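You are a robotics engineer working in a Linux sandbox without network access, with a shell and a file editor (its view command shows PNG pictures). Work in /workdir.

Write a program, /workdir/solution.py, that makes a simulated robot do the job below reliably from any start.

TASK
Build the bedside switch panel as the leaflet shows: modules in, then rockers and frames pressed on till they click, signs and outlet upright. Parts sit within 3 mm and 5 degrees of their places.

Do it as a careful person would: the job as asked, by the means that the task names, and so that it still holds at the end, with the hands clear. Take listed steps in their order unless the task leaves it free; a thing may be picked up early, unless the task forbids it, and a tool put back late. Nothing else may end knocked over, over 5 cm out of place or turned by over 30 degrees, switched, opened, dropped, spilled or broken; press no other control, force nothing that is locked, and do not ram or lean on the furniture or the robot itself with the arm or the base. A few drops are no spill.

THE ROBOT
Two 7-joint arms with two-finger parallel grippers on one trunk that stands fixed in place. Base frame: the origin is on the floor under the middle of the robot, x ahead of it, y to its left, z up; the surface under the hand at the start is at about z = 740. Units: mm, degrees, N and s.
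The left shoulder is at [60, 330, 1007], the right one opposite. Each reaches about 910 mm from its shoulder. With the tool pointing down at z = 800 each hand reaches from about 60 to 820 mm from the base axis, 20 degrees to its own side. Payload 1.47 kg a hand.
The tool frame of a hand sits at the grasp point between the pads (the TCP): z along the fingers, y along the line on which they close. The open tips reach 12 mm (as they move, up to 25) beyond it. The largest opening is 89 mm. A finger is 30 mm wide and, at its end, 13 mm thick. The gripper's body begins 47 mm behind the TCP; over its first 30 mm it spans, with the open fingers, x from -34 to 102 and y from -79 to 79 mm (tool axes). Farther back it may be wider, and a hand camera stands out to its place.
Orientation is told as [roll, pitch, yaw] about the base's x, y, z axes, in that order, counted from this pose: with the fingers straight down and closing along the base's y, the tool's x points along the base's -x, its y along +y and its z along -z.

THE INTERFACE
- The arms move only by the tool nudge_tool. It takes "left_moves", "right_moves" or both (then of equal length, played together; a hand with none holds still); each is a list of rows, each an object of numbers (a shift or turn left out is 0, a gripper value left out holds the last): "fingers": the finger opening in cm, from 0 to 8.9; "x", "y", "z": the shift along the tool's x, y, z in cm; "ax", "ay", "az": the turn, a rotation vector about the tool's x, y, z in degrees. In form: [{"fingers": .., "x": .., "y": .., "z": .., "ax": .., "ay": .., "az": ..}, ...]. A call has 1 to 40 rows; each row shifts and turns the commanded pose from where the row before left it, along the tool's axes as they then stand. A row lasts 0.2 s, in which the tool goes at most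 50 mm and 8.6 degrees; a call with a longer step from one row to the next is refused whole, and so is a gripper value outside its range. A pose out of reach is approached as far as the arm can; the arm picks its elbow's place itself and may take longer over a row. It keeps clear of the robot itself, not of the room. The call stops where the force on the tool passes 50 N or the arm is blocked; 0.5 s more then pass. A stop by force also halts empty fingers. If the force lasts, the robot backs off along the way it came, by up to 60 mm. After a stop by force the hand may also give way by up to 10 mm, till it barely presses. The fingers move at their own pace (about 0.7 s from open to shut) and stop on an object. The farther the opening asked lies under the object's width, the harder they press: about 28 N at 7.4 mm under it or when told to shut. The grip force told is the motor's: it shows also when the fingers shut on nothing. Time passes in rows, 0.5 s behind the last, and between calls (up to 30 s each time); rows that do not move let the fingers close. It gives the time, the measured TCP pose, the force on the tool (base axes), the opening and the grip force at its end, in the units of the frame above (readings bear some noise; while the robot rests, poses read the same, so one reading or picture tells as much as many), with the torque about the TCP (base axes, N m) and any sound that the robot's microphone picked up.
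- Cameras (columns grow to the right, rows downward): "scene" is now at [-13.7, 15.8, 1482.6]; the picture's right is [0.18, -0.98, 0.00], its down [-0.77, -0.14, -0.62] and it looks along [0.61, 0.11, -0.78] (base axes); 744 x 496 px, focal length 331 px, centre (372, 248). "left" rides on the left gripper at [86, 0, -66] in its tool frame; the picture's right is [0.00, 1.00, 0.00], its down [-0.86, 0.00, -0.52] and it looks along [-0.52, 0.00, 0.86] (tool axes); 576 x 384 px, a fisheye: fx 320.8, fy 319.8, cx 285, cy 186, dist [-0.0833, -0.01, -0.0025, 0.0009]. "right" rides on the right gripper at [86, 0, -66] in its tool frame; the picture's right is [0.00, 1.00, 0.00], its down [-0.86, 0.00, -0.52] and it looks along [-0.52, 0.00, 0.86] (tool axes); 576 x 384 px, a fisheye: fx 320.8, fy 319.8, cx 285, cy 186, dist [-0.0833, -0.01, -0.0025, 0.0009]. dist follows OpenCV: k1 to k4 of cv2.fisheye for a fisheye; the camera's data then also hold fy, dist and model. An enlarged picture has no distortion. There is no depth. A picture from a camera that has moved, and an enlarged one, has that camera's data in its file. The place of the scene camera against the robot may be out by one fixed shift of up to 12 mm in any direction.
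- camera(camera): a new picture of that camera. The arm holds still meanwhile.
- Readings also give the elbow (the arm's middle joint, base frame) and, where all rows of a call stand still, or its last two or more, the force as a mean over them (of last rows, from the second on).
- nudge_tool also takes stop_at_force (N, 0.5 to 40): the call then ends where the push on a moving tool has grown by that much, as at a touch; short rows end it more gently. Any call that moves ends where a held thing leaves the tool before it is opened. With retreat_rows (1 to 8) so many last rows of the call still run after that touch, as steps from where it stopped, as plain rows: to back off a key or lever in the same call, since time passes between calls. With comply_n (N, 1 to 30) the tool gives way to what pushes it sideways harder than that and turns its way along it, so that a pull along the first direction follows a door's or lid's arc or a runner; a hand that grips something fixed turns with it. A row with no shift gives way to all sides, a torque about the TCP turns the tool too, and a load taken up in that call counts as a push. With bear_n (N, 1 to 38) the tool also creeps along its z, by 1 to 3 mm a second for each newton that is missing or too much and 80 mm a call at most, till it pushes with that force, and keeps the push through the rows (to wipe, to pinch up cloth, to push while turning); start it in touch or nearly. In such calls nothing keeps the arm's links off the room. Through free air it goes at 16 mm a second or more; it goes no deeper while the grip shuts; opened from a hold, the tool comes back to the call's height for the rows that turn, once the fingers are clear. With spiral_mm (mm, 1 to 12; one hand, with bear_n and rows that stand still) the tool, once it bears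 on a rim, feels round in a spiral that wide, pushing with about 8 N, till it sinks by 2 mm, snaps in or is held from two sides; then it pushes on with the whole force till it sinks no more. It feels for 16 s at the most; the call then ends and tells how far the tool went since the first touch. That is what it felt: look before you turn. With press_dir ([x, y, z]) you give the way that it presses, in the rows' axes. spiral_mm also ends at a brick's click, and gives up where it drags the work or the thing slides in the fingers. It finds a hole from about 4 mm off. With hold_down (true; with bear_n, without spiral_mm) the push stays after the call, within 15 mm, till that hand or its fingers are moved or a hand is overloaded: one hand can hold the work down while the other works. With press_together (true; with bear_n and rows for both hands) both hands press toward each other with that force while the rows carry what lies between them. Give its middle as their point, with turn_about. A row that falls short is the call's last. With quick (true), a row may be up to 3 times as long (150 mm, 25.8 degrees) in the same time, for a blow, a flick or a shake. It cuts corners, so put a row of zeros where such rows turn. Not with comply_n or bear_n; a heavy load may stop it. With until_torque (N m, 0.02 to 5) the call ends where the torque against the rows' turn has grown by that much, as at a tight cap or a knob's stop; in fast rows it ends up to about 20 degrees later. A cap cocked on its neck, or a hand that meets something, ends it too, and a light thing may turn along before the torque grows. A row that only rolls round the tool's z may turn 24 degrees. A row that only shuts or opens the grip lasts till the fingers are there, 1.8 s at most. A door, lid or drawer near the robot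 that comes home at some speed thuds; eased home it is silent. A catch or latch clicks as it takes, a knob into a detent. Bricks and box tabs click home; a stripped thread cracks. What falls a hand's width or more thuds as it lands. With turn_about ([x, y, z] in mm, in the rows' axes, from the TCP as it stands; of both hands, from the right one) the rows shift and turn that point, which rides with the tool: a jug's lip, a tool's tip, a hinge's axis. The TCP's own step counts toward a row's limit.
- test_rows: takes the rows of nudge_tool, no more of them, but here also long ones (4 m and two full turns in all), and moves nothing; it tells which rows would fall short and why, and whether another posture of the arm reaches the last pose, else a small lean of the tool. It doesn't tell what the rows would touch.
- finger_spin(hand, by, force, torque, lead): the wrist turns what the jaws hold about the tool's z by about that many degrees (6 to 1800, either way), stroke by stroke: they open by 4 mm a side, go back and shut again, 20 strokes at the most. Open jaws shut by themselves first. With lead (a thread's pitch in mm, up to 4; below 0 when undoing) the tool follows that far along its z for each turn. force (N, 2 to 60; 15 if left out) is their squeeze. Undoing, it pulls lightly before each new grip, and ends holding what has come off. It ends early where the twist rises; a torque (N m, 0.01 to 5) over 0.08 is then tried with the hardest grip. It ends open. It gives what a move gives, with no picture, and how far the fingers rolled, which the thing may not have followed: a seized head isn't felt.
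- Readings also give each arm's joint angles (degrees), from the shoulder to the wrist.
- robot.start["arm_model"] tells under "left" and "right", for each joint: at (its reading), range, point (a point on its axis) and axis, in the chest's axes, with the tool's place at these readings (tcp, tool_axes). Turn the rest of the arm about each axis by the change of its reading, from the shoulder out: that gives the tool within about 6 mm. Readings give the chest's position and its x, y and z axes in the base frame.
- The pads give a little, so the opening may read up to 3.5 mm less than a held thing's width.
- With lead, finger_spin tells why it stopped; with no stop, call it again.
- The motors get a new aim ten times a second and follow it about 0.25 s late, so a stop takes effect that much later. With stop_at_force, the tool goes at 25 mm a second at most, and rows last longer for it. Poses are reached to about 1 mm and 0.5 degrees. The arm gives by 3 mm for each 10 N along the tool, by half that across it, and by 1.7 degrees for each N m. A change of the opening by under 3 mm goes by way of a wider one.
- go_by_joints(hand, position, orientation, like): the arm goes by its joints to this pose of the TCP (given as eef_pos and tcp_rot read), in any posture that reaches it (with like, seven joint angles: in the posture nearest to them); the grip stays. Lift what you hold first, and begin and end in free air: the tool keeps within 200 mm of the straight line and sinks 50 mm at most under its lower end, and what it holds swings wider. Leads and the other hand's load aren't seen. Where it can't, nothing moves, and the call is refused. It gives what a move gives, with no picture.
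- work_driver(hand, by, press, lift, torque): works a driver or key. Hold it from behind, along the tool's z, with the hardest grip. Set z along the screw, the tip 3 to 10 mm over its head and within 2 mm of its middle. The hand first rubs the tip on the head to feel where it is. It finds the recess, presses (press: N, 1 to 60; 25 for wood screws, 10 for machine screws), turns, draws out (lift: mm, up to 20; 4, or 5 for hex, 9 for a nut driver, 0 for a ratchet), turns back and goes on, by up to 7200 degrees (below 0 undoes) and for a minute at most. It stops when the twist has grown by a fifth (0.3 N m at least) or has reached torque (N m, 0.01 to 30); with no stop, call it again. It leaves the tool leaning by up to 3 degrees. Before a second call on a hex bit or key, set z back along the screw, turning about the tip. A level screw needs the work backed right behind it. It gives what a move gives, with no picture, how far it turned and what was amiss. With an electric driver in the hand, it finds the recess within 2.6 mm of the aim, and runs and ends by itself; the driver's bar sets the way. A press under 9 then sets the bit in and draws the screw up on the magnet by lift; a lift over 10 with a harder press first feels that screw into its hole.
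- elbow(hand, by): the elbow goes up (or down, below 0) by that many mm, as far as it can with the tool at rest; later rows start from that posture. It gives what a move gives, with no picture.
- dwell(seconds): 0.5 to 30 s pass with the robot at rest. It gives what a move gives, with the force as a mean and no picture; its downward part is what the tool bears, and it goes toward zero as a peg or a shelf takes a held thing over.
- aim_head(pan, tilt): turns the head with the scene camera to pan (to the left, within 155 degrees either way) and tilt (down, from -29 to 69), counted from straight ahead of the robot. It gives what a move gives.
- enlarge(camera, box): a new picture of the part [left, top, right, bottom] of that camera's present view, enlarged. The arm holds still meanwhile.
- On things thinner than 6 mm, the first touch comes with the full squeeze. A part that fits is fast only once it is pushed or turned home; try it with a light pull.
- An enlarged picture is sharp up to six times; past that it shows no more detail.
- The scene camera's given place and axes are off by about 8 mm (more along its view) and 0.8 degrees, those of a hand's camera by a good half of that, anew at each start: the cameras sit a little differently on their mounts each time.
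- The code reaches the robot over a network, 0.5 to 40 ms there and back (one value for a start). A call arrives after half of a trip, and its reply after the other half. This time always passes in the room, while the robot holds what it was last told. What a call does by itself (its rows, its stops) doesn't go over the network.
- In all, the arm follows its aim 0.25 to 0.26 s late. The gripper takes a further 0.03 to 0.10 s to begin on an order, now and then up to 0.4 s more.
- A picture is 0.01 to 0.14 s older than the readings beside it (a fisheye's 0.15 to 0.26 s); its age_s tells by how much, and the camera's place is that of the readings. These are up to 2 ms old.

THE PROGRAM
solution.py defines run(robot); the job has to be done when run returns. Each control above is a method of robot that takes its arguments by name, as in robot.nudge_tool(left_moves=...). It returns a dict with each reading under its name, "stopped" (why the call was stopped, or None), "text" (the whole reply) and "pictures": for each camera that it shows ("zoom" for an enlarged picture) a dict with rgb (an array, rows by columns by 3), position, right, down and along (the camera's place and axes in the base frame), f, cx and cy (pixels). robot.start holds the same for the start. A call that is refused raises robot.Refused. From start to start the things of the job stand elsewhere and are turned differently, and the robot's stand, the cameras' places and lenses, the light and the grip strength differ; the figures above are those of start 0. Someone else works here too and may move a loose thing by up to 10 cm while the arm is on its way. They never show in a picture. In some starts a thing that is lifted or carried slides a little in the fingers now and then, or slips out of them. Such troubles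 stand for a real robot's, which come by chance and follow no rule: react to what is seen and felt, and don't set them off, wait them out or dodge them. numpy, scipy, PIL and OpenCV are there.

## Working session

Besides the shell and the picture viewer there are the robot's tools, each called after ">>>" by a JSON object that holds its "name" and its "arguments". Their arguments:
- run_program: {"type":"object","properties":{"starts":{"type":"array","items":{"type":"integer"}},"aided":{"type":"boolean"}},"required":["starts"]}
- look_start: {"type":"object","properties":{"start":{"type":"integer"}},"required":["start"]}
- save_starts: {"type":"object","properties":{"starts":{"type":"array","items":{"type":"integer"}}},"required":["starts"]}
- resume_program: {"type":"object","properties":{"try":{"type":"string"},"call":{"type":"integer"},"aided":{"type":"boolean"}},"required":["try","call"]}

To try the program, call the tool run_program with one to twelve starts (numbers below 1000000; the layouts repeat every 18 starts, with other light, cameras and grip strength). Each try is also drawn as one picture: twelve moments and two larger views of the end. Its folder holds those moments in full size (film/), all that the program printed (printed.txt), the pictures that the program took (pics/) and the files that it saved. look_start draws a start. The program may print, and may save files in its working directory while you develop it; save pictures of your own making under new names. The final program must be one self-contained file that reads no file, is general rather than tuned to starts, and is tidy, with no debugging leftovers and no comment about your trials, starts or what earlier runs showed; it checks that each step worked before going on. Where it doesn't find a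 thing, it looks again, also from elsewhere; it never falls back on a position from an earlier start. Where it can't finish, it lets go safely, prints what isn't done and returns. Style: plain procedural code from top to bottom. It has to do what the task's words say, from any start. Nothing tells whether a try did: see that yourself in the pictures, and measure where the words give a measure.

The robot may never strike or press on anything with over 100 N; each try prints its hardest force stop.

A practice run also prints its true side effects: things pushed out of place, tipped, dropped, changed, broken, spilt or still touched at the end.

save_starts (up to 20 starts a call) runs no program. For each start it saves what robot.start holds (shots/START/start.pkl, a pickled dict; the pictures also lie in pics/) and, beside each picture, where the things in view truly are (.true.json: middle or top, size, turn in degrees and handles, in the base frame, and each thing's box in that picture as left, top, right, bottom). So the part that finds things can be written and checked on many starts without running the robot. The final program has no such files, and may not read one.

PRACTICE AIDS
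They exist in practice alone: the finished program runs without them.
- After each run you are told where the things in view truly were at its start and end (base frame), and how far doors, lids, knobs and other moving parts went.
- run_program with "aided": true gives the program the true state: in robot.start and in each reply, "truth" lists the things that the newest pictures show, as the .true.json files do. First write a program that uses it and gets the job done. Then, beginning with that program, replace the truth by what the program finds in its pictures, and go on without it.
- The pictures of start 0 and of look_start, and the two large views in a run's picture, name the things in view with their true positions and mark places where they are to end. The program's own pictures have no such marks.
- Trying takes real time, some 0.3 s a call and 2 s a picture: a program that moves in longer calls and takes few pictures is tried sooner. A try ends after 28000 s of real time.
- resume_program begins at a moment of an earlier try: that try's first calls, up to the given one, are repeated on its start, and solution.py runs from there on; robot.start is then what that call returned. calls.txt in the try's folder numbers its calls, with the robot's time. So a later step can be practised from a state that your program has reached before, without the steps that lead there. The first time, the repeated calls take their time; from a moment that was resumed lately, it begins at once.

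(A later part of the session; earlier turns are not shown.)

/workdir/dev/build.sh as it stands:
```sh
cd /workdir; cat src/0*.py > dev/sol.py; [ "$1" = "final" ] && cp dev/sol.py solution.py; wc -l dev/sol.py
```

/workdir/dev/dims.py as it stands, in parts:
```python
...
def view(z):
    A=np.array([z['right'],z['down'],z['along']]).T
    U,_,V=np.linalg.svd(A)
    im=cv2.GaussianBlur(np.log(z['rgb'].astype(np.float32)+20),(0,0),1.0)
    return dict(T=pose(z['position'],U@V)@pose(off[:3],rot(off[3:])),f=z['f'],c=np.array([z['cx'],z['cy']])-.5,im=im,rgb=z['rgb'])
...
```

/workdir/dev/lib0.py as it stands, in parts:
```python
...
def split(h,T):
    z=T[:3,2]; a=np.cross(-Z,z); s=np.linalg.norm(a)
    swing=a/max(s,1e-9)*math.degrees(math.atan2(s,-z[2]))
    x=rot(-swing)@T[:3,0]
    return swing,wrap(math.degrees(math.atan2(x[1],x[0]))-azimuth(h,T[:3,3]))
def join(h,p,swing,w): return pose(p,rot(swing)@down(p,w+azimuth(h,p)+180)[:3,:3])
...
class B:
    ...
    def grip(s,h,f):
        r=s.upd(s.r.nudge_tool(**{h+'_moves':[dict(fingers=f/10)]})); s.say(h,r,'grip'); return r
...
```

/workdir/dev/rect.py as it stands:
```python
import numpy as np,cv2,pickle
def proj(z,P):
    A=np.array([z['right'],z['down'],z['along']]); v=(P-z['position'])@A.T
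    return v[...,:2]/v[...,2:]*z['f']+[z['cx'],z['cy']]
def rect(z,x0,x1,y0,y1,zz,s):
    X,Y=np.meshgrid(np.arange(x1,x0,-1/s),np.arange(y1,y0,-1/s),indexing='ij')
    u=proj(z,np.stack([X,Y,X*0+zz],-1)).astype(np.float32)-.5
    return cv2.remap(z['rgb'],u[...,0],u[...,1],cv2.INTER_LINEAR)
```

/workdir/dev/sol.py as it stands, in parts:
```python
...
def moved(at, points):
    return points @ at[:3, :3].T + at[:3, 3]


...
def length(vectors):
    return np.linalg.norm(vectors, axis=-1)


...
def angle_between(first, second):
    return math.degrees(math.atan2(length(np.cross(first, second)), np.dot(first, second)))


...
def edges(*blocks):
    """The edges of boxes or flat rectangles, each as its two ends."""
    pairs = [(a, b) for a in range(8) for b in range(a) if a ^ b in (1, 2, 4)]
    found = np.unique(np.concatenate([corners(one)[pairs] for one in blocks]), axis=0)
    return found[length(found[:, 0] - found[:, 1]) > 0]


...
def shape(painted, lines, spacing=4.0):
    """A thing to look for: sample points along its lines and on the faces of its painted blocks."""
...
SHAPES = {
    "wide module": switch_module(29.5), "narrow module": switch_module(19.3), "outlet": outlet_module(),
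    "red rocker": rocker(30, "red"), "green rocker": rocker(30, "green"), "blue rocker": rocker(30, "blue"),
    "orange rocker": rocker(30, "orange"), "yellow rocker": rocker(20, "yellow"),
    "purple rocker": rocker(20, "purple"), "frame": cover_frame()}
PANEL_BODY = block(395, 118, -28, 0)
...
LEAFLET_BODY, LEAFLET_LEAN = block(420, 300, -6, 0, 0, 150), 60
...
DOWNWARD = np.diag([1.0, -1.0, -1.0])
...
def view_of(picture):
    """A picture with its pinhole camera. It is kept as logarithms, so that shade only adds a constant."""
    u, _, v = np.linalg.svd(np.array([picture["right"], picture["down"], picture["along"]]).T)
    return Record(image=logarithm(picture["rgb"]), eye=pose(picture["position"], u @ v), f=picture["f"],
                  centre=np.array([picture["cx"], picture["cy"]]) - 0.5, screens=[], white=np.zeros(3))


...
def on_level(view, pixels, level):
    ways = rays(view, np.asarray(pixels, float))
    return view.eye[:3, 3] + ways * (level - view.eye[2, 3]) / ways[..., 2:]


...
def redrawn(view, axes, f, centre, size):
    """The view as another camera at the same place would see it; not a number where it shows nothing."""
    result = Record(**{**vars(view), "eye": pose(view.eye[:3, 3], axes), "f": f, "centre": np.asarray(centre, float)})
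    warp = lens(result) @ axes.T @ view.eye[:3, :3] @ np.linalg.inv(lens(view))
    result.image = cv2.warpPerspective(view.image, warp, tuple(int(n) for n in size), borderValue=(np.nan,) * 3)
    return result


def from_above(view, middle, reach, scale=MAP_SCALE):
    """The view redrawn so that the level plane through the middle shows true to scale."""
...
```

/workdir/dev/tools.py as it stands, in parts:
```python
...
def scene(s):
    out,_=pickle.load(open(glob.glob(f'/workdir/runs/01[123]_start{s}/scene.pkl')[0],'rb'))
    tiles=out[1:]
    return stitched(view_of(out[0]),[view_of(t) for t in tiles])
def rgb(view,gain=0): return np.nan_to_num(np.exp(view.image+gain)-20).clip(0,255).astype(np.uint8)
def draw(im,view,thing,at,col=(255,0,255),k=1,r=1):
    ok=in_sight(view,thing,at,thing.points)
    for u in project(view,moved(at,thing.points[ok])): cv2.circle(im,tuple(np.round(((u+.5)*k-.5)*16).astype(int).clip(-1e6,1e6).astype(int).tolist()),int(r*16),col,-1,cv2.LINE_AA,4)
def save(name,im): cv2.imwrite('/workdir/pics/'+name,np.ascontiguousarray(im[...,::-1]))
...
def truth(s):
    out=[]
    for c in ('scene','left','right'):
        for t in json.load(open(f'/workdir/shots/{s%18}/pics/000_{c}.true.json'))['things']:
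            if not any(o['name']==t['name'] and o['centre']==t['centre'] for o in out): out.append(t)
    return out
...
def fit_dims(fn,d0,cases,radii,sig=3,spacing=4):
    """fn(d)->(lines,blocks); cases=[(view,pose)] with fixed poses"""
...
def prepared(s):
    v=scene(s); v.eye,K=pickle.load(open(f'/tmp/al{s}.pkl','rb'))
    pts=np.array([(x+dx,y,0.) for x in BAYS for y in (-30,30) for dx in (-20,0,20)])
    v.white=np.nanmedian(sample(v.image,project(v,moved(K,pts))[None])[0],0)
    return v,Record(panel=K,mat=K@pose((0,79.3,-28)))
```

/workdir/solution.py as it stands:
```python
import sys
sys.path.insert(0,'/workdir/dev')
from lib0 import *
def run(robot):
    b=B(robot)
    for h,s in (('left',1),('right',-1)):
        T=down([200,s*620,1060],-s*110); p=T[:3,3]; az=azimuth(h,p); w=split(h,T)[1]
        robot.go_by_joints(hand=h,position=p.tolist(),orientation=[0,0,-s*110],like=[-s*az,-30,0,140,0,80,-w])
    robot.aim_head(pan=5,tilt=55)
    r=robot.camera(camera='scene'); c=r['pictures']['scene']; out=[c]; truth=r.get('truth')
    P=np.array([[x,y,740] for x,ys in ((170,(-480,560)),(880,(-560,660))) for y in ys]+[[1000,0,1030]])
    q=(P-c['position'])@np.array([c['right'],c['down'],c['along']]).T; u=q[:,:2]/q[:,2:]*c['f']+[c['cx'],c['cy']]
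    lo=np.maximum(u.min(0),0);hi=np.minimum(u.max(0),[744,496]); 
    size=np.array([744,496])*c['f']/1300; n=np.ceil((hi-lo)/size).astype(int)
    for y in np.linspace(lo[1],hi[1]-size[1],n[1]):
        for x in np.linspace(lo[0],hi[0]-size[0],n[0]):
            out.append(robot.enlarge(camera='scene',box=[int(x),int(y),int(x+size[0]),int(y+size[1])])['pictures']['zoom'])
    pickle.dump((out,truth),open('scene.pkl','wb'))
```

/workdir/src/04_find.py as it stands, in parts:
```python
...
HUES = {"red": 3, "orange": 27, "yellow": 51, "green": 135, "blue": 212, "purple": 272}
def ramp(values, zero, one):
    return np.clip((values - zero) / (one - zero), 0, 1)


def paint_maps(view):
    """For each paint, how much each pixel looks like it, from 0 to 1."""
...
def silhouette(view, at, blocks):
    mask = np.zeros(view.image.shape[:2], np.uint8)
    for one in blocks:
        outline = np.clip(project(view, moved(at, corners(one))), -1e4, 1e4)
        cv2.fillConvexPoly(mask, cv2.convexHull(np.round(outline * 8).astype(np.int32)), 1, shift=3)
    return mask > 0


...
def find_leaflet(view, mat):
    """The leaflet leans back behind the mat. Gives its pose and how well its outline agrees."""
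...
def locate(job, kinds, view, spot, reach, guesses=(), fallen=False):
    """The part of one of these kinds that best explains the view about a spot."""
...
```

```bash
cd /workdir; cat >> src/04_find.py <<'E'


def blobs(mask, core, ring=None):
    """How well a round patch about each pixel is filled, less how well a ring around it is (radii in mm)."""
    distance = np.hypot(*np.mgrid[-60:61:2, -60:61:2])
    kernel = np.zeros_like(distance)
    for radii, sign in ((core, 1), (ring, -1)):
        if radii:
            patch = (distance >= radii[0]) & (distance <= radii[1])
            kernel += sign * patch / patch.sum()
    return cv2.filter2D(mask, -1, kernel)


def survey(job, view, missing, fallen=False):
    """Looks for parts of the missing kinds on the table; the view's screens cover all that is known."""
    middle = job.mat[:3, 3] + Z * 10
    above = from_above(view, middle, (330, 590))
    maps = paint_maps(above)
    bright = ramp(np.nan_to_num(above.image[..., 1] - view.white[1], nan=-1), -0.05, 0.1)
    maps["white"] *= bright
    maps["grey"] *= (1 - bright) * ramp(np.nan_to_num(above.image[..., 1] - view.white[1], nan=-2), -1, -0.6)
    small = redrawn(above, DOWNWARD, above.f / 3, (above.centre - 1) / 3, np.array(bright.shape[::-1]) // 3)
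    maps = {paint: cv2.resize(one, small.image.shape[1::-1], interpolation=cv2.INTER_AREA) for paint, one in maps.items()}
    rounds = [(["frame"], "white", (33, 43), (0, 22)), (["outlet"], "white", (0, 24), (48, 56))]
    rounds += [([paint + " rocker"], paint, (0, 10), (32, 40)) for paint in HUES]
    rounds += [(["wide module", "narrow module"], "grey", (0, 14), (45, 55))]
    rounds += [([paint + " rocker" for paint in HUES], "white", (0, 9), (32, 40))]
    missing, found = list(missing), []
    free = ~silhouette(small, job.leaflet, [LEAFLET_BODY])
    for kinds, paint, core, ring in rounds:
        tried = np.zeros(free.shape, np.uint8)
        failures = 0
        while failures < 4 and set(kinds) & set(missing):
            for place, blocks in view.screens:
                free &= ~silhouette(small, place, blocks)
            promise = blobs(maps[paint] * free, core, ring) * free * (tried == 0)
            _, top, _, pixel = cv2.minMaxLoc(promise)
            if top < 0.1:
                break
            spot = on_level(small, pixel, middle[2])
            part = locate(job, [kind for kind in kinds if kind in missing or "module" in kind], view, spot, 20, (), fallen)
            cv2.circle(tried, pixel, 9, 1, -1)
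            TRACE.append((kinds, spot, top, part))
            if part.quality < 0.4 or part.kind not in missing:
                failures += 1
                continue
            missing.remove(part.kind)
            found.append(part)
            view.screens.append((part.at, SHAPES[part.kind].hull))
    return found


TRACE = []
E
sh dev/build.sh; cat > dev/t6.py <<'E'
from tools import *
import sol
cv2.setNumThreads(1)
ALL=['wide module']*4+['narrow module']*3+['outlet']+[c+' rocker' for c in 'red green blue orange yellow yellow purple'.split()]+['frame']*4
NAME={'wide switch module':'wide module','narrow switch module':'narrow module','outlet module':'outlet'}
def one(s):
    v,job=prepared(s); job.leaflet=find_leaflet(v,job.mat)[0]; v.screens=[(job.panel,[PANEL_BODY])]
    sol.TRACE.clear(); t=time.time(); F=survey(job,v,ALL); t=time.time()-t
    pickle.dump((F,job),open(f'/tmp/found{s}.pkl','wb'))
    T=truth(s); C=np.array([moved(p.at,SHAPES[p.kind].middle) for p in F]); TC=np.array([x['centre'] for x in T])
    D=TC[:,None]-C[None]; j=length(D).argmin(1); off=np.median(D[np.arange(len(T)),j],0)*[1,1,0]; D=D-off; j=length(D).argmin(1)
    msg=[]
    for i,x in enumerate(T):
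        p=F[j[i]]; e=D[i,j[i]]; tilt=angle_between(p.at[:3,2],Z); w=SHAPES[p.kind].grip[1,0]*2
        if length(e)>3 or abs(tilt-x['tilt'])>6 or abs(w-x['size'][0])>2: msg.append(f"   {x['name']} {x['centre']} t{x['tilt']} <- {p.kind} e{np.round(e,1)} t{tilt:.0f} q{p.quality:.2f}")
    rej=[(k[0][:3],round(p.quality,2)) for k,_,_,p in sol.TRACE if not any(p is f for f in F)]
    v.screens=[]; a=from_above(v,job.mat[:3,3]+Z*10,(215,470),1); im=rgb(a)
    for p in F: draw(im,a,SHAPES[p.kind],p.at,r=.6)
    save(f'f{s}.png',np.rot90(im))
    return f"{s} n={len(F)} {t:.0f}s off{np.round(off[:2],1)} minq {sorted(round(float(p.quality),2) for p in F)[:4]} rej {[(a,float(b)) for a,b in rej]}"+''.join('\n'+m for m in msg)
if __name__=='__main__':
    from multiprocessing import Pool
    S=list(map(int,sys.argv[1:])) or list(range(18))+[18,23,30]
    for r in Pool(2).imap(one,S): print(r,flush=True)
E
cd dev; OMP_NUM_THREADS=1 OPENBLAS_NUM_THREADS=1 python3 t6.py
```

```text
588 dev/sol.py
0 n=17 16s off[ -0.5 -12.3] minq [0.43, 0.45, 0.49, 0.5] rej [('ora', 0.31), ('ora', 0.22), ('ora', -0.08), ('ora', 0.2), ('wid', 0.23), ('wid', 0.24), ('wid', 0.22), ('wid', 0.5)]
   wide switch module [685.0, 423.0, 763.0] t19 <- yellow rocker e[66.5 27.8  7.2] t5 q0.57
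   wide switch module [706.0, 84.0, 755.0] t87 <- narrow module e[-9.3 -2.8  4.9] t86 q0.63
   narrow switch module [530.0, 120.0, 767.0] t0 <- purple rocker e[-13.   47.1  12.9] t0 q0.54
   wide rocker [668.0, -156.0, 754.0] t0 <- red rocker e[-9.1 -0.5  7.7] t5 q0.55
   wide rocker [642.0, 216.0, 754.0] t0 <- green rocker e[ 13.9 -64.   -0.6] t1 q0.59
1 n=18 18s off[11.  -5.8] minq [0.46, 0.49, 0.51, 0.51] rej [('red', -0.01), ('ora', 0.09), ('ora', -0.06), ('ora', -0.04), ('ora', 0.06), ('wid', 0.1), ('red', -0.05), ('red', 0.35), ('red', 0.1), ('red', 0.22)]
   wide switch module [696.0, -160.0, 767.0] t0 <- wide module e[-9.2 -0.4  9.7] t1 q0.55
   wide rocker [725.0, 8.0, 752.0] t20 <- purple rocker e[ -6.3 -58.9   0.9] t16 q0.62
   wide rocker [805.0, -189.0, 744.0] t0 <- blue rocker e[ 1.3 -2.2 -1.7] t4 q0.56
   wide rocker [604.0, 192.0, 754.0] t0 <- narrow module e[-36.7  67.1 -13.3] t1 q0.49
   cover frame [435.0, 440.0, 756.0] t0 <- frame e[-6.3 -2.5  9.7] t0 q0.66
2 n=14 17s off[1.8 3.5] minq [0.46, 0.52, 0.53, 0.54] rej [('ora', 0.0), ('ora', 0.05), ('ora', 0.05), ('ora', 0.17), ('wid', 0.34), ('wid', 0.13), ('wid', 0.34), ('wid', 0.35), ('red', 0.11), ('red', 0.08), ('red', 0.09), ('red', 0.06)]
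   wide switch module [591.0, 131.0, 757.0] t0 <- green rocker e[114.1  -7.8   2.6] t1 q0.63
   wide switch module [398.0, 239.0, 767.0] t0 <- frame e[109.2  17.9  20.2] t1 q0.66
   narrow switch module [344.0, 357.0, 753.0] t74 <- narrow module e[ 0.5  6.  -0.5] t72 q0.54
   narrow switch module [476.0, -71.0, 767.0] t0 <- red rocker e[41.8 73.  12.6] t1 q0.52
   narrow switch module [418.0, 92.0, 767.0] t0 <- green rocker e[-58.9 -46.8  12.6] t1 q0.63
   outlet module [590.0, -385.0, 764.0] t11 <- outlet e[-3.   0.6  1.8] t7 q0.46
   wide rocker [495.0, 22.0, 754.0] t0 <- wide module e[-65.1  77.1 -13.3] t1 q0.63
   narrow rocker [561.0, 297.0, 754.0] t0 <- yellow rocker e[ 2.   3.5 -2.8] t6 q0.53
   cover frame [284.0, 222.0, 756.0] t0 <- frame e[-4.8  0.9  9.2] t1 q0.66
3 n=12 14s off[ 0.8 -3.6] minq [0.42, 0.52, 0.52, 0.54] rej [('ora', -0.0), ('ora', 0.01), ('ora', 0.05), ('ora', 0.15), ('wid', 0.27), ('wid', 0.27), ('wid', 0.38), ('wid', 0.25)]
   wide switch module [548.0, 132.0, 767.0] t0 <- orange rocker e[-114.3  -19.    12.8] t1 q0.42
   wide switch module [689.0, -60.0, 757.0] t0 <- red rocker e[50.7 -9.5  2.3] t1 q0.72
   wide switch module [534.0, 349.0, 767.0] t0 <- frame e[-40.1 -72.7  10.6] t0 q0.52
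   wide switch module [548.0, 2.0, 767.0] t0 <- blue rocker e[26.2 65.  12.7] t1 q0.62
   narrow switch module [612.0, 271.0, 767.0] t0 <- green rocker e[-11.7 -40.9  12.6] t1 q0.54
   narrow switch module [562.0, 55.0, 767.0] t0 <- purple rocker e[-81.3  28.   12.7] t1 q0.68
   narrow switch module [548.0, 202.0, 767.0] t0 <- orange rocker e[-114.3   51.    12.8] t1 q0.42
   outlet module [403.0, -285.0, 768.0] t0 <- outlet e[-7.   0.4  9.8] t0 q0.76
   wide rocker [624.0, 315.0, 754.0] t0 <- green rocker e[ 0.3  3.1 -0.4] t1 q0.54
   narrow rocker [434.0, 451.0, 754.0] t0 <- yellow rocker e[-0.2  3.5 -0.7] t1 q0.57
   narrow rocker [651.0, -249.0, 754.0] t0 <- yellow rocker e[ 0.5 -3.1 -0.5] t1 q0.58
   cover frame [425.0, 375.0, 756.0] t0 <- frame e[-0.2  3.2 -0.5] t1 q0.52
4 n=16 20s off[-1.7  2.2] minq [0.41, 0.45, 0.48, 0.48] rej [('fra', 0.4), ('fra', 0.07), ('fra', 0.08), ('ora', -0.03), ('yel', 0.25), ('yel', 0.09), ('yel', 0.04), ('yel', 0.26), ('wid', 0.03), ('wid', 0.11), ('wid', 0.13), ('wid', 0.22), ('red', 0.25), ('red', 0.26), ('red', 0.07), ('red', 0.0)]
   narrow switch module [448.0, 117.0, 767.0] t0 <- green rocker e[ 2.1 64.6 12.6] t1 q0.60
   narrow switch module [456.0, -162.0, 767.0] t0 <- wide module e[-68.7 -23.   -0.7] t2 q0.59
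   narrow switch module [587.0, 252.0, 762.0] t18 <- narrow module e[ 1.   2.8 -0.9] t17 q0.41
   wide rocker [286.0, -300.0, 754.0] t0 <- red rocker e[-1.3 -3.5 -0.9] t2 q0.60
   narrow rocker [579.0, -419.0, 749.0] t33 <- blue rocker e[-11.7 -85.5  -0.5] t12 q0.57
   cover frame [293.0, 246.0, 756.0] t0 <- frame e[-0.3  4.7 -1.9] t2 q0.60
5 n=13 17s off[10.4  8.6] minq [0.43, 0.48, 0.52, 0.53] rej [('ora', -0.04), ('ora', 0.01), ('ora', -0.01), ('ora', 0.08), ('wid', 0.08), ('wid', 0.19), ('wid', 0.07), ('wid', 0.08), ('red', 0.16), ('red', 0.04), ('red', 0.11), ('red', 0.1)]
   wide switch module [448.0, 132.0, 767.0] t0 <- green rocker e[-119.3   96.5   11.8] t2 q0.57
   wide switch module [563.0, -276.0, 767.0] t0 <- wide module e[ 0.3 -3.  -0.5] t1 q0.52
   wide switch module [454.0, 196.0, 767.0] t0 <- wide module e[-111.3  -73.3   -0.3] t1 q0.64
   narrow switch module [482.0, 287.0, 767.0] t0 <- wide module e[-83.3  17.7  -0.3] t1 q0.64
   narrow switch module [545.0, 175.0, 767.0] t0 <- wide module e[-20.3 -94.3  -0.3] t1 q0.64
   narrow switch module [237.0, 111.0, 757.0] t0 <- outlet e[-217.7  211.7  -11.2] t1 q0.69
   wide rocker [605.0, 144.0, 744.0] t0 <- green rocker e[ 37.7 108.5 -11.2] t2 q0.57
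   narrow rocker [638.0, -177.0, 744.0] t0 <- yellow rocker e[ 1.2 -2.  -1.9] t4 q0.60
   narrow rocker [534.0, -203.0, 754.0] t0 <- purple rocker e[ 3.2 -3.1 -4. ] t21 q0.48
   cover frame [325.0, 436.0, 756.0] t0 <- frame e[-0.3  4.3 -0.2] t0 q0.43
6 n=10 23s off[ -1.8 -17.6] minq [0.45, 0.53, 0.55, 0.59] rej [('fra', 0.39), ('fra', 0.12), ('fra', -0.16), ('fra', 0.39), ('ora', 0.09), ('ora', 0.37), ('ora', 0.36), ('ora', 0.01), ('pur', 0.36), ('pur', 0.36), ('pur', 0.4), ('wid', 0.04), ('wid', 0.09), ('wid', 0.22), ('wid', 0.07), ('red', 0.3), ('red', 0.17), ('red', 0.14), ('red', 0.2)]
   wide switch module [519.0, 11.0, 767.0] t0 <- green rocker e[ -9.1 -68.6  12.5] t1 q0.61
   wide switch module [522.0, -182.0, 767.0] t0 <- red rocker e[   4.5 -116.4   12.6] t1 q0.69
   wide switch module [548.0, 275.0, 767.0] t0 <- wide module e[ 1.   3.4 -0.6] t2 q0.55
   wide switch module [459.0, -182.0, 767.0] t0 <- outlet e[ 10.7 108.6  -1. ] t0 q0.69
   narrow switch module [419.0, 75.0, 767.0] t0 <- green rocker e[-109.1   -4.6   12.5] t1 q0.61
   narrow switch module [589.0, -123.0, 762.0] t17 <- red rocker e[ 71.5 -57.4   7.6] t1 q0.69
   narrow switch module [448.0, 7.0, 767.0] t0 <- red rocker e[-69.5  72.6  12.6] t1 q0.69
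   wide rocker [591.0, 42.0, 744.0] t0 <- green rocker e[ 62.9 -37.6 -10.5] t1 q0.61
   narrow rocker [586.0, -32.0, 744.0] t0 <- red rocker e[ 68.5  33.6 -10.4] t1 q0.69
   cover frame [285.0, 219.0, 756.0] t0 <- frame e[-5.5 -0.5  9.3] t1 q0.64
7 n=19 19s off[  6.8 -10.2] minq [0.42, 0.44, 0.45, 0.45] rej [('yel', 0.25), ('yel', 0.08), ('yel', 0.15), ('yel', 0.02)]
   narrow switch module [668.0, 444.0, 767.0] t0 <- narrow module e[-9.2 -3.7  9.7] t1 q0.58
   outlet module [652.0, -65.0, 768.0] t0 <- outlet e[-9.2 -0.4  9.6] t1 q0.76
   narrow rocker [674.0, -191.0, 753.0] t21 <- frame e[54.6 99.7 -3.3] t0 q0.53
8 n=10 18s off[ 8.  -0.1] minq [0.45, 0.45, 0.48, 0.58] rej [('ora', 0.06), ('ora', 0.38), ('ora', 0.16), ('ora', 0.05), ('blu', 0.28), ('blu', -0.11), ('blu', 0.3), ('blu', -0.03), ('wid', 0.07), ('wid', 0.32), ('wid', 0.25), ('wid', 0.08), ('red', -0.01), ('red', 0.1), ('red', 0.05), ('red', 0.0)]
   wide switch module [448.0, 132.0, 767.0] t0 <- green rocker e[-2.6 72.  12.8] t0 q0.67
   wide switch module [448.0, -65.0, 767.0] t0 <- red rocker e[ 2.5 53.3  7.5] t11 q0.45
   wide switch module [464.0, 241.0, 767.0] t0 <- yellow rocker e[-23.8 -68.9  10.5] t10 q0.45
   wide switch module [509.0, 37.0, 767.0] t0 <- purple rocker e[-20.3 -53.   12.8] t1 q0.65
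   narrow switch module [551.0, 358.0, 767.0] t0 <- yellow rocker e[63.2 48.1 10.5] t10 q0.45
   narrow switch module [534.0, -23.0, 767.0] t0 <- purple rocker e[   4.7 -113.    12.8] t1 q0.65
   narrow switch module [594.0, 17.0, 757.0] t0 <- purple rocker e[ 64.7 -73.    2.8] t1 q0.65
   outlet module [377.0, -296.0, 768.0] t0 <- outlet e[-7.3  0.6  9.7] t1 q0.84
   wide rocker [449.0, -122.0, 754.0] t0 <- red rocker e[ 3.5 -3.7 -5.5] t11 q0.45
   wide rocker [521.0, -306.0, 752.0] t20 <- frame e[  31.4 -100.4   -4.6] t1 q0.60
   wide rocker [568.0, 165.0, 754.0] t0 <- purple rocker e[38.7 75.  -0.2] t1 q0.65
   narrow rocker [488.0, 314.0, 754.0] t0 <- yellow rocker e[ 0.2  4.1 -2.5] t10 q0.45
   cover frame [320.0, 400.0, 756.0] t0 <- frame e[-1.3  3.9 -0.9] t1 q0.58
9 n=17 22s off[-10.7  13.6] minq [0.41, 0.54, 0.54, 0.54] rej [('ora', 0.15), ('ora', -0.0), ('ora', 0.16), ('ora', -0.08), ('yel', 0.35), ('yel', 0.35), ('yel', 0.1), ('yel', 0.24), ('red', 0.35), ('red', 0.32), ('red', 0.13), ('red', 0.19)]
   wide switch module [433.0, 435.0, 767.0] t0 <- wide module e[-0.9  3.2 -0.3] t1 q0.58
   outlet module [394.0, -244.0, 768.0] t0 <- outlet e[-1.  -3.5 -0.6] t1 q0.77
   wide rocker [525.0, 201.0, 754.0] t0 <- narrow module e[-10.7  77.9 -13.2] t1 q0.60
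   narrow rocker [635.0, -139.0, 744.0] t0 <- blue rocker e[ 66.6 -49.3 -10.5] t1 q0.67
   cover frame [339.0, 461.0, 756.0] t0 <- frame e[-0.8  3.7 -0.7] t1 q0.41
10 n=17 23s off[11.4 -8.3] minq [0.44, 0.46, 0.46, 0.48] rej [('ora', 0.07), ('ora', -0.1), ('ora', 0.01), ('ora', 0.19), ('gre', 0.36), ('wid', 0.38), ('wid', 0.18), ('wid', 0.14), ('wid', -0.03), ('red', 0.16), ('red', 0.18), ('red', 0.05), ('red', 0.22)]
   wide switch module [667.0, 360.0, 767.0] t0 <- wide module e[-9.7 -2.4  9.6] t1 q0.62
   narrow switch module [548.0, 202.0, 767.0] t0 <- wide module e[ 0.1 70.5 -0.3] t1 q0.48
   wide rocker [697.0, 130.0, 744.0] t0 <- green rocker e[ 2.4  1.3 -1.4] t3 q0.51
   wide rocker [621.0, 198.0, 754.0] t0 <- yellow rocker e[-44.9 -73.8  -0.1] t0 q0.51
   narrow rocker [642.0, -76.0, 754.0] t0 <- yellow rocker e[ 1.3 -1.1 -3. ] t17 q0.44
   cover frame [451.0, 416.0, 756.0] t0 <- frame e[-1.2  4.3 -0.4] t1 q0.46
11 n=16 20s off[-11.    5.1] minq [0.42, 0.42, 0.42, 0.48] rej [('yel', 0.04), ('yel', 0.16), ('yel', 0.04), ('yel', 0.17), ('wid', 0.13), ('wid', 0.34), ('wid', 0.08), ('wid', 0.32), ('red', 0.08), ('red', 0.18), ('red', -0.0), ('red', 0.31)]
   wide switch module [758.0, 14.0, 755.0] t87 <- red rocker e[ 31.2 -64.1   3. ] t21 q0.60
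   narrow switch module [738.0, 466.0, 762.0] t17 <- frame e[113.4  -5.2   5.5] t0 q0.42
   narrow rocker [731.0, 342.0, 749.0] t38 <- narrow module e[ 82.9 -27.9 -18.4] t2 q0.49
   cover frame [500.0, 462.0, 756.0] t0 <- frame e[-0.9  4.4 -0.5] t1 q0.42
12 n=18 23s off[-16.8  -3.3] minq [0.4, 0.4, 0.47, 0.47] rej [('out', 0.2), ('red', 0.08), ('red', 0.03), ('ora', 0.03), ('ora', 0.18), ('ora', 0.14), ('ora', 0.04), ('wid', 0.4), ('wid', 0.28), ('wid', 0.36), ('red', 0.24), ('red', 0.09), ('red', 0.2), ('red', 0.09)]
   wide switch module [657.0, -231.0, 767.0] t0 <- wide module e[ 0.5 -3.1 -0.3] t1 q0.40
   outlet module [783.0, -294.0, 765.0] t16 <- outlet e[ 0.6 -3.4 -0.8] t17 q0.59
   wide rocker [734.0, -411.0, 751.0] t15 <- blue rocker e[-0.7 -4.7 -0.8] t17 q0.74
   wide rocker [634.0, 70.0, 754.0] t0 <- yellow rocker e[ 3.8  2.  -0. ] t0 q0.47
   narrow rocker [430.0, -214.0, 744.0] t0 <- frame e[-77.1 128.5 -13.5] t2 q0.62
   cover frame [488.0, 340.0, 756.0] t0 <- frame e[-8.2 -1.4  9. ] t1 q0.73
13 n=18 20s off[14.3 18.8] minq [0.43, 0.44, 0.48, 0.48] rej [('ora', 0.01), ('ora', -0.04), ('ora', 0.15), ('ora', -0.03), ('yel', 0.37), ('pur', 0.3), ('wid', 0.15), ('wid', 0.1), ('wid', 0.27), ('wid', 0.06)]
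   narrow switch module [582.0, 199.0, 767.0] t0 <- wide module e[ 15.1 -60.1  -0.4] t1 q0.43
   wide rocker [651.0, -54.0, 754.0] t0 <- purple rocker e[-22.6 -74.1   1.7] t19 q0.44
   wide rocker [421.0, 418.0, 754.0] t0 <- green rocker e[-1.   4.3 -1.3] t3 q0.76
   wide rocker [572.0, -356.0, 752.0] t17 <- blue rocker e[-3.7 -1.2  0.9] t16 q0.62
   wide rocker [552.0, 127.0, 754.0] t0 <- wide module e[  4.2  45.1 -13.5] t1 q0.68
   narrow rocker [478.0, 425.0, 754.0] t0 <- yellow rocker e[-0.1  5.  -2.2] t6 q0.48
   cover frame [456.0, 312.0, 756.0] t0 <- frame e[-0.6  2.9 -1. ] t1 q0.50
14 n=18 21s off[11.1 19.5] minq [0.41, 0.52, 0.52, 0.53] rej [('ora', -0.21), ('ora', 0.34), ('ora', -0.04), ('ora', -0.21), ('yel', 0.06), ('yel', 0.1), ('yel', 0.06), ('yel', 0.18), ('wid', -0.07), ('wid', 0.68), ('wid', 0.29), ('wid', 0.28)]
   wide switch module [613.0, -152.0, 755.0] t87 <- narrow module e[-8.   0.8  5.1] t87 q0.59
   narrow switch module [423.0, 49.0, 767.0] t0 <- wide module e[-24.4  96.5  -0.4] t1 q0.60
   wide rocker [432.0, -339.0, 754.0] t0 <- blue rocker e[-0.1 -3.8 -0.3] t1 q0.66
   wide rocker [239.0, 175.0, 744.0] t0 <- frame e[ -86.  -147.2  -12.9] t1 q0.61
   narrow rocker [368.0, 435.0, 752.0] t28 <- narrow module e[-39.9 105.7 -15.2] t1 q0.55
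   narrow rocker [420.0, -240.0, 754.0] t0 <- yellow rocker e[ 1.  -3.8 -2.5] t5 q0.53
15 n=17 20s off[10.5 10.3] minq [0.43, 0.44, 0.46, 0.47] rej [('ora', 0.08), ('ora', -0.1), ('ora', -0.05), ('ora', -0.04), ('wid', 0.24), ('wid', 0.24), ('wid', 0.32), ('wid', 0.15), ('red', 0.06)]
   wide switch module [692.0, 358.0, 757.0] t0 <- yellow rocker e[ 74.7 -28.1   2.8] t1 q0.54
   wide switch module [486.0, 508.0, 767.0] t0 <- wide module e[-0.1  3.2 -0.4] t1 q0.47
   wide switch module [715.0, 67.0, 755.0] t87 <- narrow module e[-10.5  -0.9   5.4] t86 q0.53
   narrow switch module [688.0, 464.0, 762.0] t17 <- yellow rocker e[70.7 77.9  7.8] t1 q0.54
   wide rocker [631.0, 166.0, 754.0] t0 <- narrow module e[  3.4  98.4 -13.7] t2 q0.52
   cover frame [378.0, 426.0, 756.0] t0 <- frame e[-6.2 -2.2  9.4] t1 q0.65
16 n=13 18s off[ 1.8 -5.9] minq [0.47, 0.49, 0.5, 0.52] rej [('ora', 0.22), ('ora', 0.35), ('ora', 0.0), ('ora', -0.03), ('wid', 0.35), ('wid', 0.04), ('wid', 0.31), ('wid', 0.37), ('red', 0.09), ('red', 0.1), ('red', 0.07), ('red', 0.11)]
   wide switch module [639.0, 18.0, 757.0] t0 <- yellow rocker e[71.2 69.6  2.8] t1 q0.47
   wide switch module [463.0, -306.0, 767.0] t0 <- wide module e[-0.7 -4.4 -0.1] t1 q0.65
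   wide switch module [383.0, 374.0, 767.0] t0 <- frame e[ 36.8 108.8  10.1] t1 q0.49
   narrow switch module [580.0, 141.0, 767.0] t0 <- purple rocker e[74.  36.9 12.2] t2 q0.61
   narrow switch module [488.0, -20.0, 767.0] t0 <- wide module e[-9.8 75.7 -0.3] t1 q0.58
   narrow switch module [295.0, -114.0, 757.0] t0 <- frame e[-63.2 161.6   0.3] t1 q0.54
   outlet module [358.0, -387.0, 768.0] t0 <- outlet e[-6.8  0.1  9.8] t1 q0.73
   wide rocker [484.0, -230.0, 754.0] t0 <- red rocker e[-0.4 -3.2 -0.5] t1 q0.68
   wide rocker [571.0, -242.0, 754.0] t0 <- blue rocker e[ 0.  -3.6 -0.7] t2 q0.57
   wide rocker [578.0, 60.0, 754.0] t0 <- purple rocker e[ 72.  -44.1  -0.8] t2 q0.61
   narrow rocker [484.0, -379.0, 754.0] t0 <- yellow rocker e[-0.9 -4.2 -0.4] t1 q0.71
17 n=19 19s off[-4.6 15.8] minq [0.42, 0.46, 0.48, 0.49] rej [('ora', 0.38), ('ora', 0.12), ('yel', 0.36), ('yel', 0.39), ('yel', 0.18), ('yel', 0.09), ('red', 0.01)]
   wide switch module [467.0, -248.0, 767.0] t0 <- wide module e[-1.1 -3.1 -0.1] t0 q0.62
   wide switch module [531.0, 329.0, 767.0] t0 <- wide module e[ 0.4  3.6 -0.6] t1 q0.49
   narrow switch module [655.0, 508.0, 767.0] t0 <- narrow module e[ 0.   5.7 -0.4] t2 q0.53
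   wide rocker [532.0, 252.0, 754.0] t0 <- wide module e[  1.4 -73.4 -13.6] t1 q0.49
   narrow rocker [576.0, 167.0, 754.0] t0 <- narrow module e[-84.8   8.4 -13.3] t2 q0.61
   narrow rocker [680.0, -204.0, 749.0] t32 <- red rocker e[ 29.2 -91.6  -5.8] t2 q0.66
   cover frame [431.0, 489.0, 756.0] t0 <- frame e[-1.   5.3 -0.5] t0 q0.54
18 n=15 19s off[-1.9 10.3] minq [0.45, 0.49, 0.5, 0.5] rej [('ora', 0.09), ('ora', 0.21), ('ora', -0.16), ('ora', 0.18), ('wid', 0.29), ('wid', 0.29), ('wid', 0.09), ('wid', 0.16)]
   wide switch module [550.0, 354.0, 767.0] t0 <- yellow rocker e[-69.2 -40.1  12.6] t1 q0.51
   wide switch module [548.0, -15.0, 767.0] t0 <- outlet e[ 0.2 75.9 -1.3] t1 q0.63
   wide switch module [685.0, 423.0, 763.0] t19 <- yellow rocker e[65.8 28.9  8.6] t1 q0.51
   wide switch module [706.0, 84.0, 755.0] t87 <- narrow module e[-9.6 -2.   5.5] t87 q0.57
   narrow switch module [530.0, 120.0, 767.0] t0 <- purple rocker e[-13.1  47.5  12.9] t0 q0.65
   narrow switch module [445.0, 557.0, 752.0] t75 <- narrow module e[-0.4  4.6 -0.9] t74 q0.45
   wide rocker [668.0, -156.0, 754.0] t0 <- red rocker e[-9.   0.3  7.5] t5 q0.61
   wide rocker [642.0, 216.0, 754.0] t0 <- green rocker e[ 14.1 -63.1  -0.4] t1 q0.51
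   narrow rocker [620.0, 397.0, 754.0] t0 <- yellow rocker e[ 0.8  2.9 -0.4] t1 q0.51
   narrow rocker [618.0, 144.0, 754.0] t0 <- yellow rocker e[ 0.4 -0.3 -1.4] t8 q0.55
   cover frame [425.0, 425.0, 756.0] t0 <- frame e[-0.2  3.7 -0.9] t1 q0.50
23 n=16 17s off[22.  12.5] minq [0.47, 0.48, 0.5, 0.51] rej [('wid', 0.09), ('wid', 0.15), ('wid', 0.26), ('wid', 0.08)]
   wide switch module [563.0, -276.0, 767.0] t0 <- wide module e[ 0.7 -3.3 -0.6] t2 q0.51
   narrow switch module [482.0, 287.0, 767.0] t0 <- wide module e[-83.   17.7  -0.5] t1 q0.59
   narrow switch module [545.0, 175.0, 767.0] t0 <- orange rocker e[-59.4  30.9  22.3] t2 q0.50
   narrow switch module [237.0, 111.0, 757.0] t0 <- wide module e[-210.2  -20.7  -10.3] t1 q0.57
   narrow rocker [638.0, -177.0, 744.0] t0 <- yellow rocker e[ 1.9 -2.4 -2.3] t5 q0.61
   narrow rocker [534.0, -203.0, 754.0] t0 <- purple rocker e[-4.6  0.1  6.4] t17 q0.53
   cover frame [325.0, 436.0, 756.0] t0 <- frame e[-0.1  3.9 -0.7] t1 q0.48
30 n=18 21s off[-6.6 12.3] minq [0.47, 0.51, 0.55, 0.55] rej [('red', 0.08), ('ora', -0.12), ('ora', -0.0), ('ora', -0.01), ('ora', 0.02), ('wid', 0.23), ('wid', -0.24), ('red', 0.12), ('red', 0.05), ('red', 0.13), ('red', 0.17)]
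   wide switch module [759.0, 313.0, 767.0] t0 <- wide module e[ 0.8  3.9 -0.2] t1 q0.63
   narrow switch module [504.0, 230.0, 767.0] t0 <- narrow module e[-0.6  3.4 -0.3] t1 q0.59
   narrow switch module [435.0, 171.0, 757.0] t0 <- narrow module e[-2.   2.3 -0.6] t2 q0.60
   wide rocker [734.0, -411.0, 751.0] t15 <- blue rocker e[-0.7 -2.9 -0.7] t17 q0.72
   wide rocker [634.0, 70.0, 754.0] t0 <- wide module e[  0.1  79.8 -13.2] t1 q0.63
   narrow rocker [768.0, 253.0, 754.0] t0 <- yellow rocker e[-10.5   0.    9. ] t4 q0.55
   narrow rocker [430.0, -214.0, 744.0] t0 <- yellow rocker e[-0.9 -4.1 -4.2] t9 q0.57
   narrow rocker [703.0, 230.0, 754.0] t0 <- purple rocker e[ 0.5  3.4 -0.3] t1 q0.62
   cover frame [488.0, 340.0, 756.0] t0 <- frame e[-8.2 -0.   9.2] t1 q0.69
```

```bash
cd /workdir; ls runs/009_start0 runs/010_start0 start0 start0/pics; python3 - <<'E'
import json
t=json.load(open('shots/0/pics/000_scene.true.json'));print([k for k in t]); print({k:v for k,v in t.items() if k!='things'})
print(open('start0/pics/000_scene.json').read()[:900])
E
python3 dev/cal0.py runs/008_start0/log.pkl | head -3; python3 dev/cal0.py runs/006_start0/log.pkl | head -3
cat > dev/t7.py <<'E'
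from tools import *
rows=[]
for s in list(range(18))+[18,23,30]:
    F,job=pickle.load(open(f'/tmp/found{s}.pkl','rb'))
    T=[x for x in truth(s) if x['tilt']==0]; C=np.array([moved(p.at,SHAPES[p.kind].middle) for p in F]); TC=np.array([x['centre'] for x in T])
    D=TC[:,None]-C[None]; j=length(D).argmin(1); off=np.median(D[np.arange(len(T)),j],0)*[1,1,0]; j=length(D-off).argmin(1); e=(D-off)[np.arange(len(T)),j]
    ok=(length(e)<6)&(abs(e[:,2])<1.3); P=C[j][ok]-job.panel[:3,3]
    A=np.c_[np.ones(ok.sum()),P[:,:2]/100]; print(s,ok.sum(),np.linalg.lstsq(A,e[ok,:2],rcond=None)[0][1:].ravel(),end=' | ' if s%3<2 else '\n')
E
cd dev; python3 t7.py
```

```text
runs/009_start0:
calls.txt
film
film.png
log.pkl
pics
printed.txt
solution.py

runs/010_start0:
calls.txt
film
film.png
pics
printed.txt
solution.py

start0:
pics

start0/pics:
000_left.json
000_left.png
000_right.json
000_right.png
000_scene.json
000_scene.png
['time_s', 'things']
{'time_s': 0.0}
{"position": [-13.7, 15.8, 1482.6], "right": [0.1759, -0.9844, 0.0], "down": [-0.7698, -0.1375, -0.6232], "along": [0.6135, 0.1096, -0.782], "f": 330.9, "cx": 372.0, "cy": 248.0, "age_s": 0.039}
[ 4.3066e+02  1.3951e+02  7.7626e+02 -8.9950e+01  2.8000e-01  8.7000e-01
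 -1.5300e+00 -1.7000e-01  2.4000e-01  6.0000e-02  0.0000e+00  0.0000e+00
 -0.0000e+00 -0.0000e+00 -0.0000e+00  0.0000e+00  8.9060e+01  3.6010e+01
[ 4.3033e+02  1.3950e+02  7.7703e+02 -8.9770e+01 -1.1000e-01  1.6500e+00
 -2.1900e+00 -5.0000e-02  3.7000e-01 -8.0000e-02 -4.7700e+00  4.4800e+00
 -2.4100e+00 -1.1000e-01  0.0000e+00 -2.8000e-01  8.9050e+01  3.6070e+01
0 8 [-0.14 -0.44 -0.03  0.66] | 1 10 [ 0.48 -0.16 -0.03  0.95] | 2 7 [ 0.57  0.64 -0.06  0.84]
3 8 [ 0.35 -0.1  -0.01  0.98] | 4 8 [0.74 0.5  0.   0.98] | 5 6 [ 0.2  -0.46 -0.07  0.89]
6 7 [-0.12  0.53  0.15  0.72] | 7 13 [ 0.36 -0.28 -0.05  0.75] | 8 4 [ 0.29 -0.37 -0.03  0.95]
9 12 [ 0.22 -0.26 -0.08  0.9 ] | 10 10 [ 0.21 -0.55 -0.16  0.91] | 11 11 [ 0.61 -0.44  0.06  0.86]
12 11 [ 0.54 -0.13 -0.1   1.01] | 13 8 [ 0.75 -0.12  0.07  1.04] | 14 10 [ 0.15 -0.36  0.05  0.89]
15 10 [-0.3  -0.2  -0.09  0.66] | 16 8 [ 0.77 -0.12  0.11  0.98] | 17 12 [ 0.27 -0.21  0.02  1.11]
18 6 [ 0.2  -0.3   0.08  0.99] | 23 10 [ 0.2  -0.29  0.01  0.9 ]
30 9 [ 0.75 -0.05 -0.03  1.06] | 
```

```bash
cd /workdir; cat > dev/t7.py <<'E'
from tools import *
rows=[]
for s in list(range(18))+[18,23,30]:
    F,job=pickle.load(open(f'/tmp/found{s}.pkl','rb'))
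    T=[x for x in truth(s) if x['tilt']==0]; C=np.array([moved(p.at,SHAPES[p.kind].middle) for p in F]); TC=np.array([x['centre'] for x in T])
    D=TC[:,None]-C[None]; j=length(D).argmin(1); off=np.median(D[np.arange(len(T)),j],0)*[1,1,0]; j=length(D-off).argmin(1); e=(D-off)[np.arange(len(T)),j]
    ok=(length(e)<6)&(abs(e[:,2])<1.3); P=C[j][ok]-job.panel[:3,3]
    rows+=list(np.c_[P[:,:2],e[ok,:2]-(e[ok,:2]-P[:,:2]*[.0035,.009]).mean(0)])
R=np.array(rows)
for y in range(-400,450,80):
    m=abs(R[:,1]-y)<40; print(y,m.sum(),R[m].mean(0))
for s in (0,3,8):
    v,job=prepared(s); F,_=pickle.load(open(f'/tmp/found{s}.pkl','rb'))
    for p in F:
        if p.kind=='frame':
            d,e=fit_dims(lambda d:(list(edges(np.array([[d[0],d[2],0],[d[1],d[3],12]]),np.array([[d[4],d[6],0],[d[5],d[7],12]]))),SHAPES['frame'].blocks*[.97,.97,1]+0),[-43,43,-43,43,-30.5,30.5,-25.5,25.5],[(v,p.at)],(1.5,1,1))
            print(s,p.at[:2,3],d[1::2]-d[::2])
out,_=pickle.load(open('/workdir/runs/012_start0/scene.pkl','rb'))
W=view_of(out[0])
for t in out[1:]:
    v=view_of(t); a=redrawn(W,v.eye[:3,:3],v.f,v.centre,(744,496)).image[...,1]; b=cv2.GaussianBlur(v.image[...,1],(0,0),2.5)
    M=np.eye(2,3,dtype=np.float32); _,M=cv2.findTransformECC(b[20:-20,20:-20],np.nan_to_num(a[20:-20,20:-20],nan=4),M,cv2.MOTION_AFFINE,(3,50,1e-6))
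    print(v.centre,v.f,np.round((M[:,:2]-np.eye(2)).ravel()*100,2),M@[352,228,1]-[352,228])
E
cd dev; python3 t7.py
```

```text
-400 6 [ 119.99 -371.86    0.22   -3.52]
-320 6 [ 175.9  -301.94    0.33   -2.53]
-240 25 [ 162.4  -230.83    0.58   -2.12]
-160 14 [ 140.01 -160.67    0.6    -1.47]
-80 29 [163.35 -77.24   0.63  -0.72]
0 20 [149.99  -1.98   0.52  -0.15]
80 15 [138.74  74.17   0.84   0.66]
160 21 [165.64 156.66   0.29   1.21]
240 27 [143.87 241.43   0.53   2.17]
320 22 [ 69.27 309.16   0.21   3.18]
400 3 [ 79.5  365.59   0.39   3.44]
0 [425.59 435.22] [85.5  85.84 60.98 50.5 ]
0 [536.   454.61] [84.71 85.94 60.96 50.27]
0 [ 583.2  -227.08] [85.53 86.14 60.94 50.6 ]
0 [ 464.57 -175.32] [85.32 86.06 60.74 50.54]
3 [573.32 425.28] [84.33 85.85 60.92 51.08]
3 [424.4  375.37] [85.51 85.59 60.93 51.03]
3 [ 462.96 -183.97] [85.73 84.55 61.65 50.74]
3 [ 573.5  -240.79] [84.5  85.86 61.16 51.26]
8 [444.5  419.73] [84.42 85.96 60.98 50.96]
8 [313.34 396.07] [84.83 85.72 60.97 50.95]
8 [ 481.54 -205.49] [84.41 85.99 60.98 50.99]
8 [ 318.43 -192.24] [84.34 85.78 60.89 51.02]
[944.3 790.7] 1302.6 [-0.21 -0.04 -0.1  -0.03] [0.47 0.03]
[369.5 790.7] 1302.6 [ 0.37 -0.32  0.02 -0.01] [ 0.35 -0.15]
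[-205.2  790.7] 1302.6 [-0.69  0.03  0.14  0.29] [0.51 0.19]
[944.3 357.7] 1302.6 [-0.08 -0.14  0.09  0.22] [ 0.07 -0.16]
[369.5 357.7] 1302.6 [-0.02  0.06 -0.05  0.16] [ 0.02 -0.15]
[-205.2  357.7] 1302.6 [ 0.03 -0.02  0.17  0.04] [0.96 0.46]
[939.8 -74.7] 1292.3 [ 0.43  0.29  0.15 -0.03] [ 2.74 -0.19]
[369.5 -74.7] 1292.3 [ 0.05 -0.01  0.06 -0.16] [-0.05 -0.03]
[-200.7  -74.7] 1292.3 [-0.04 -0.69 -0.33 -0.34] [-0.19 -0.67]
```

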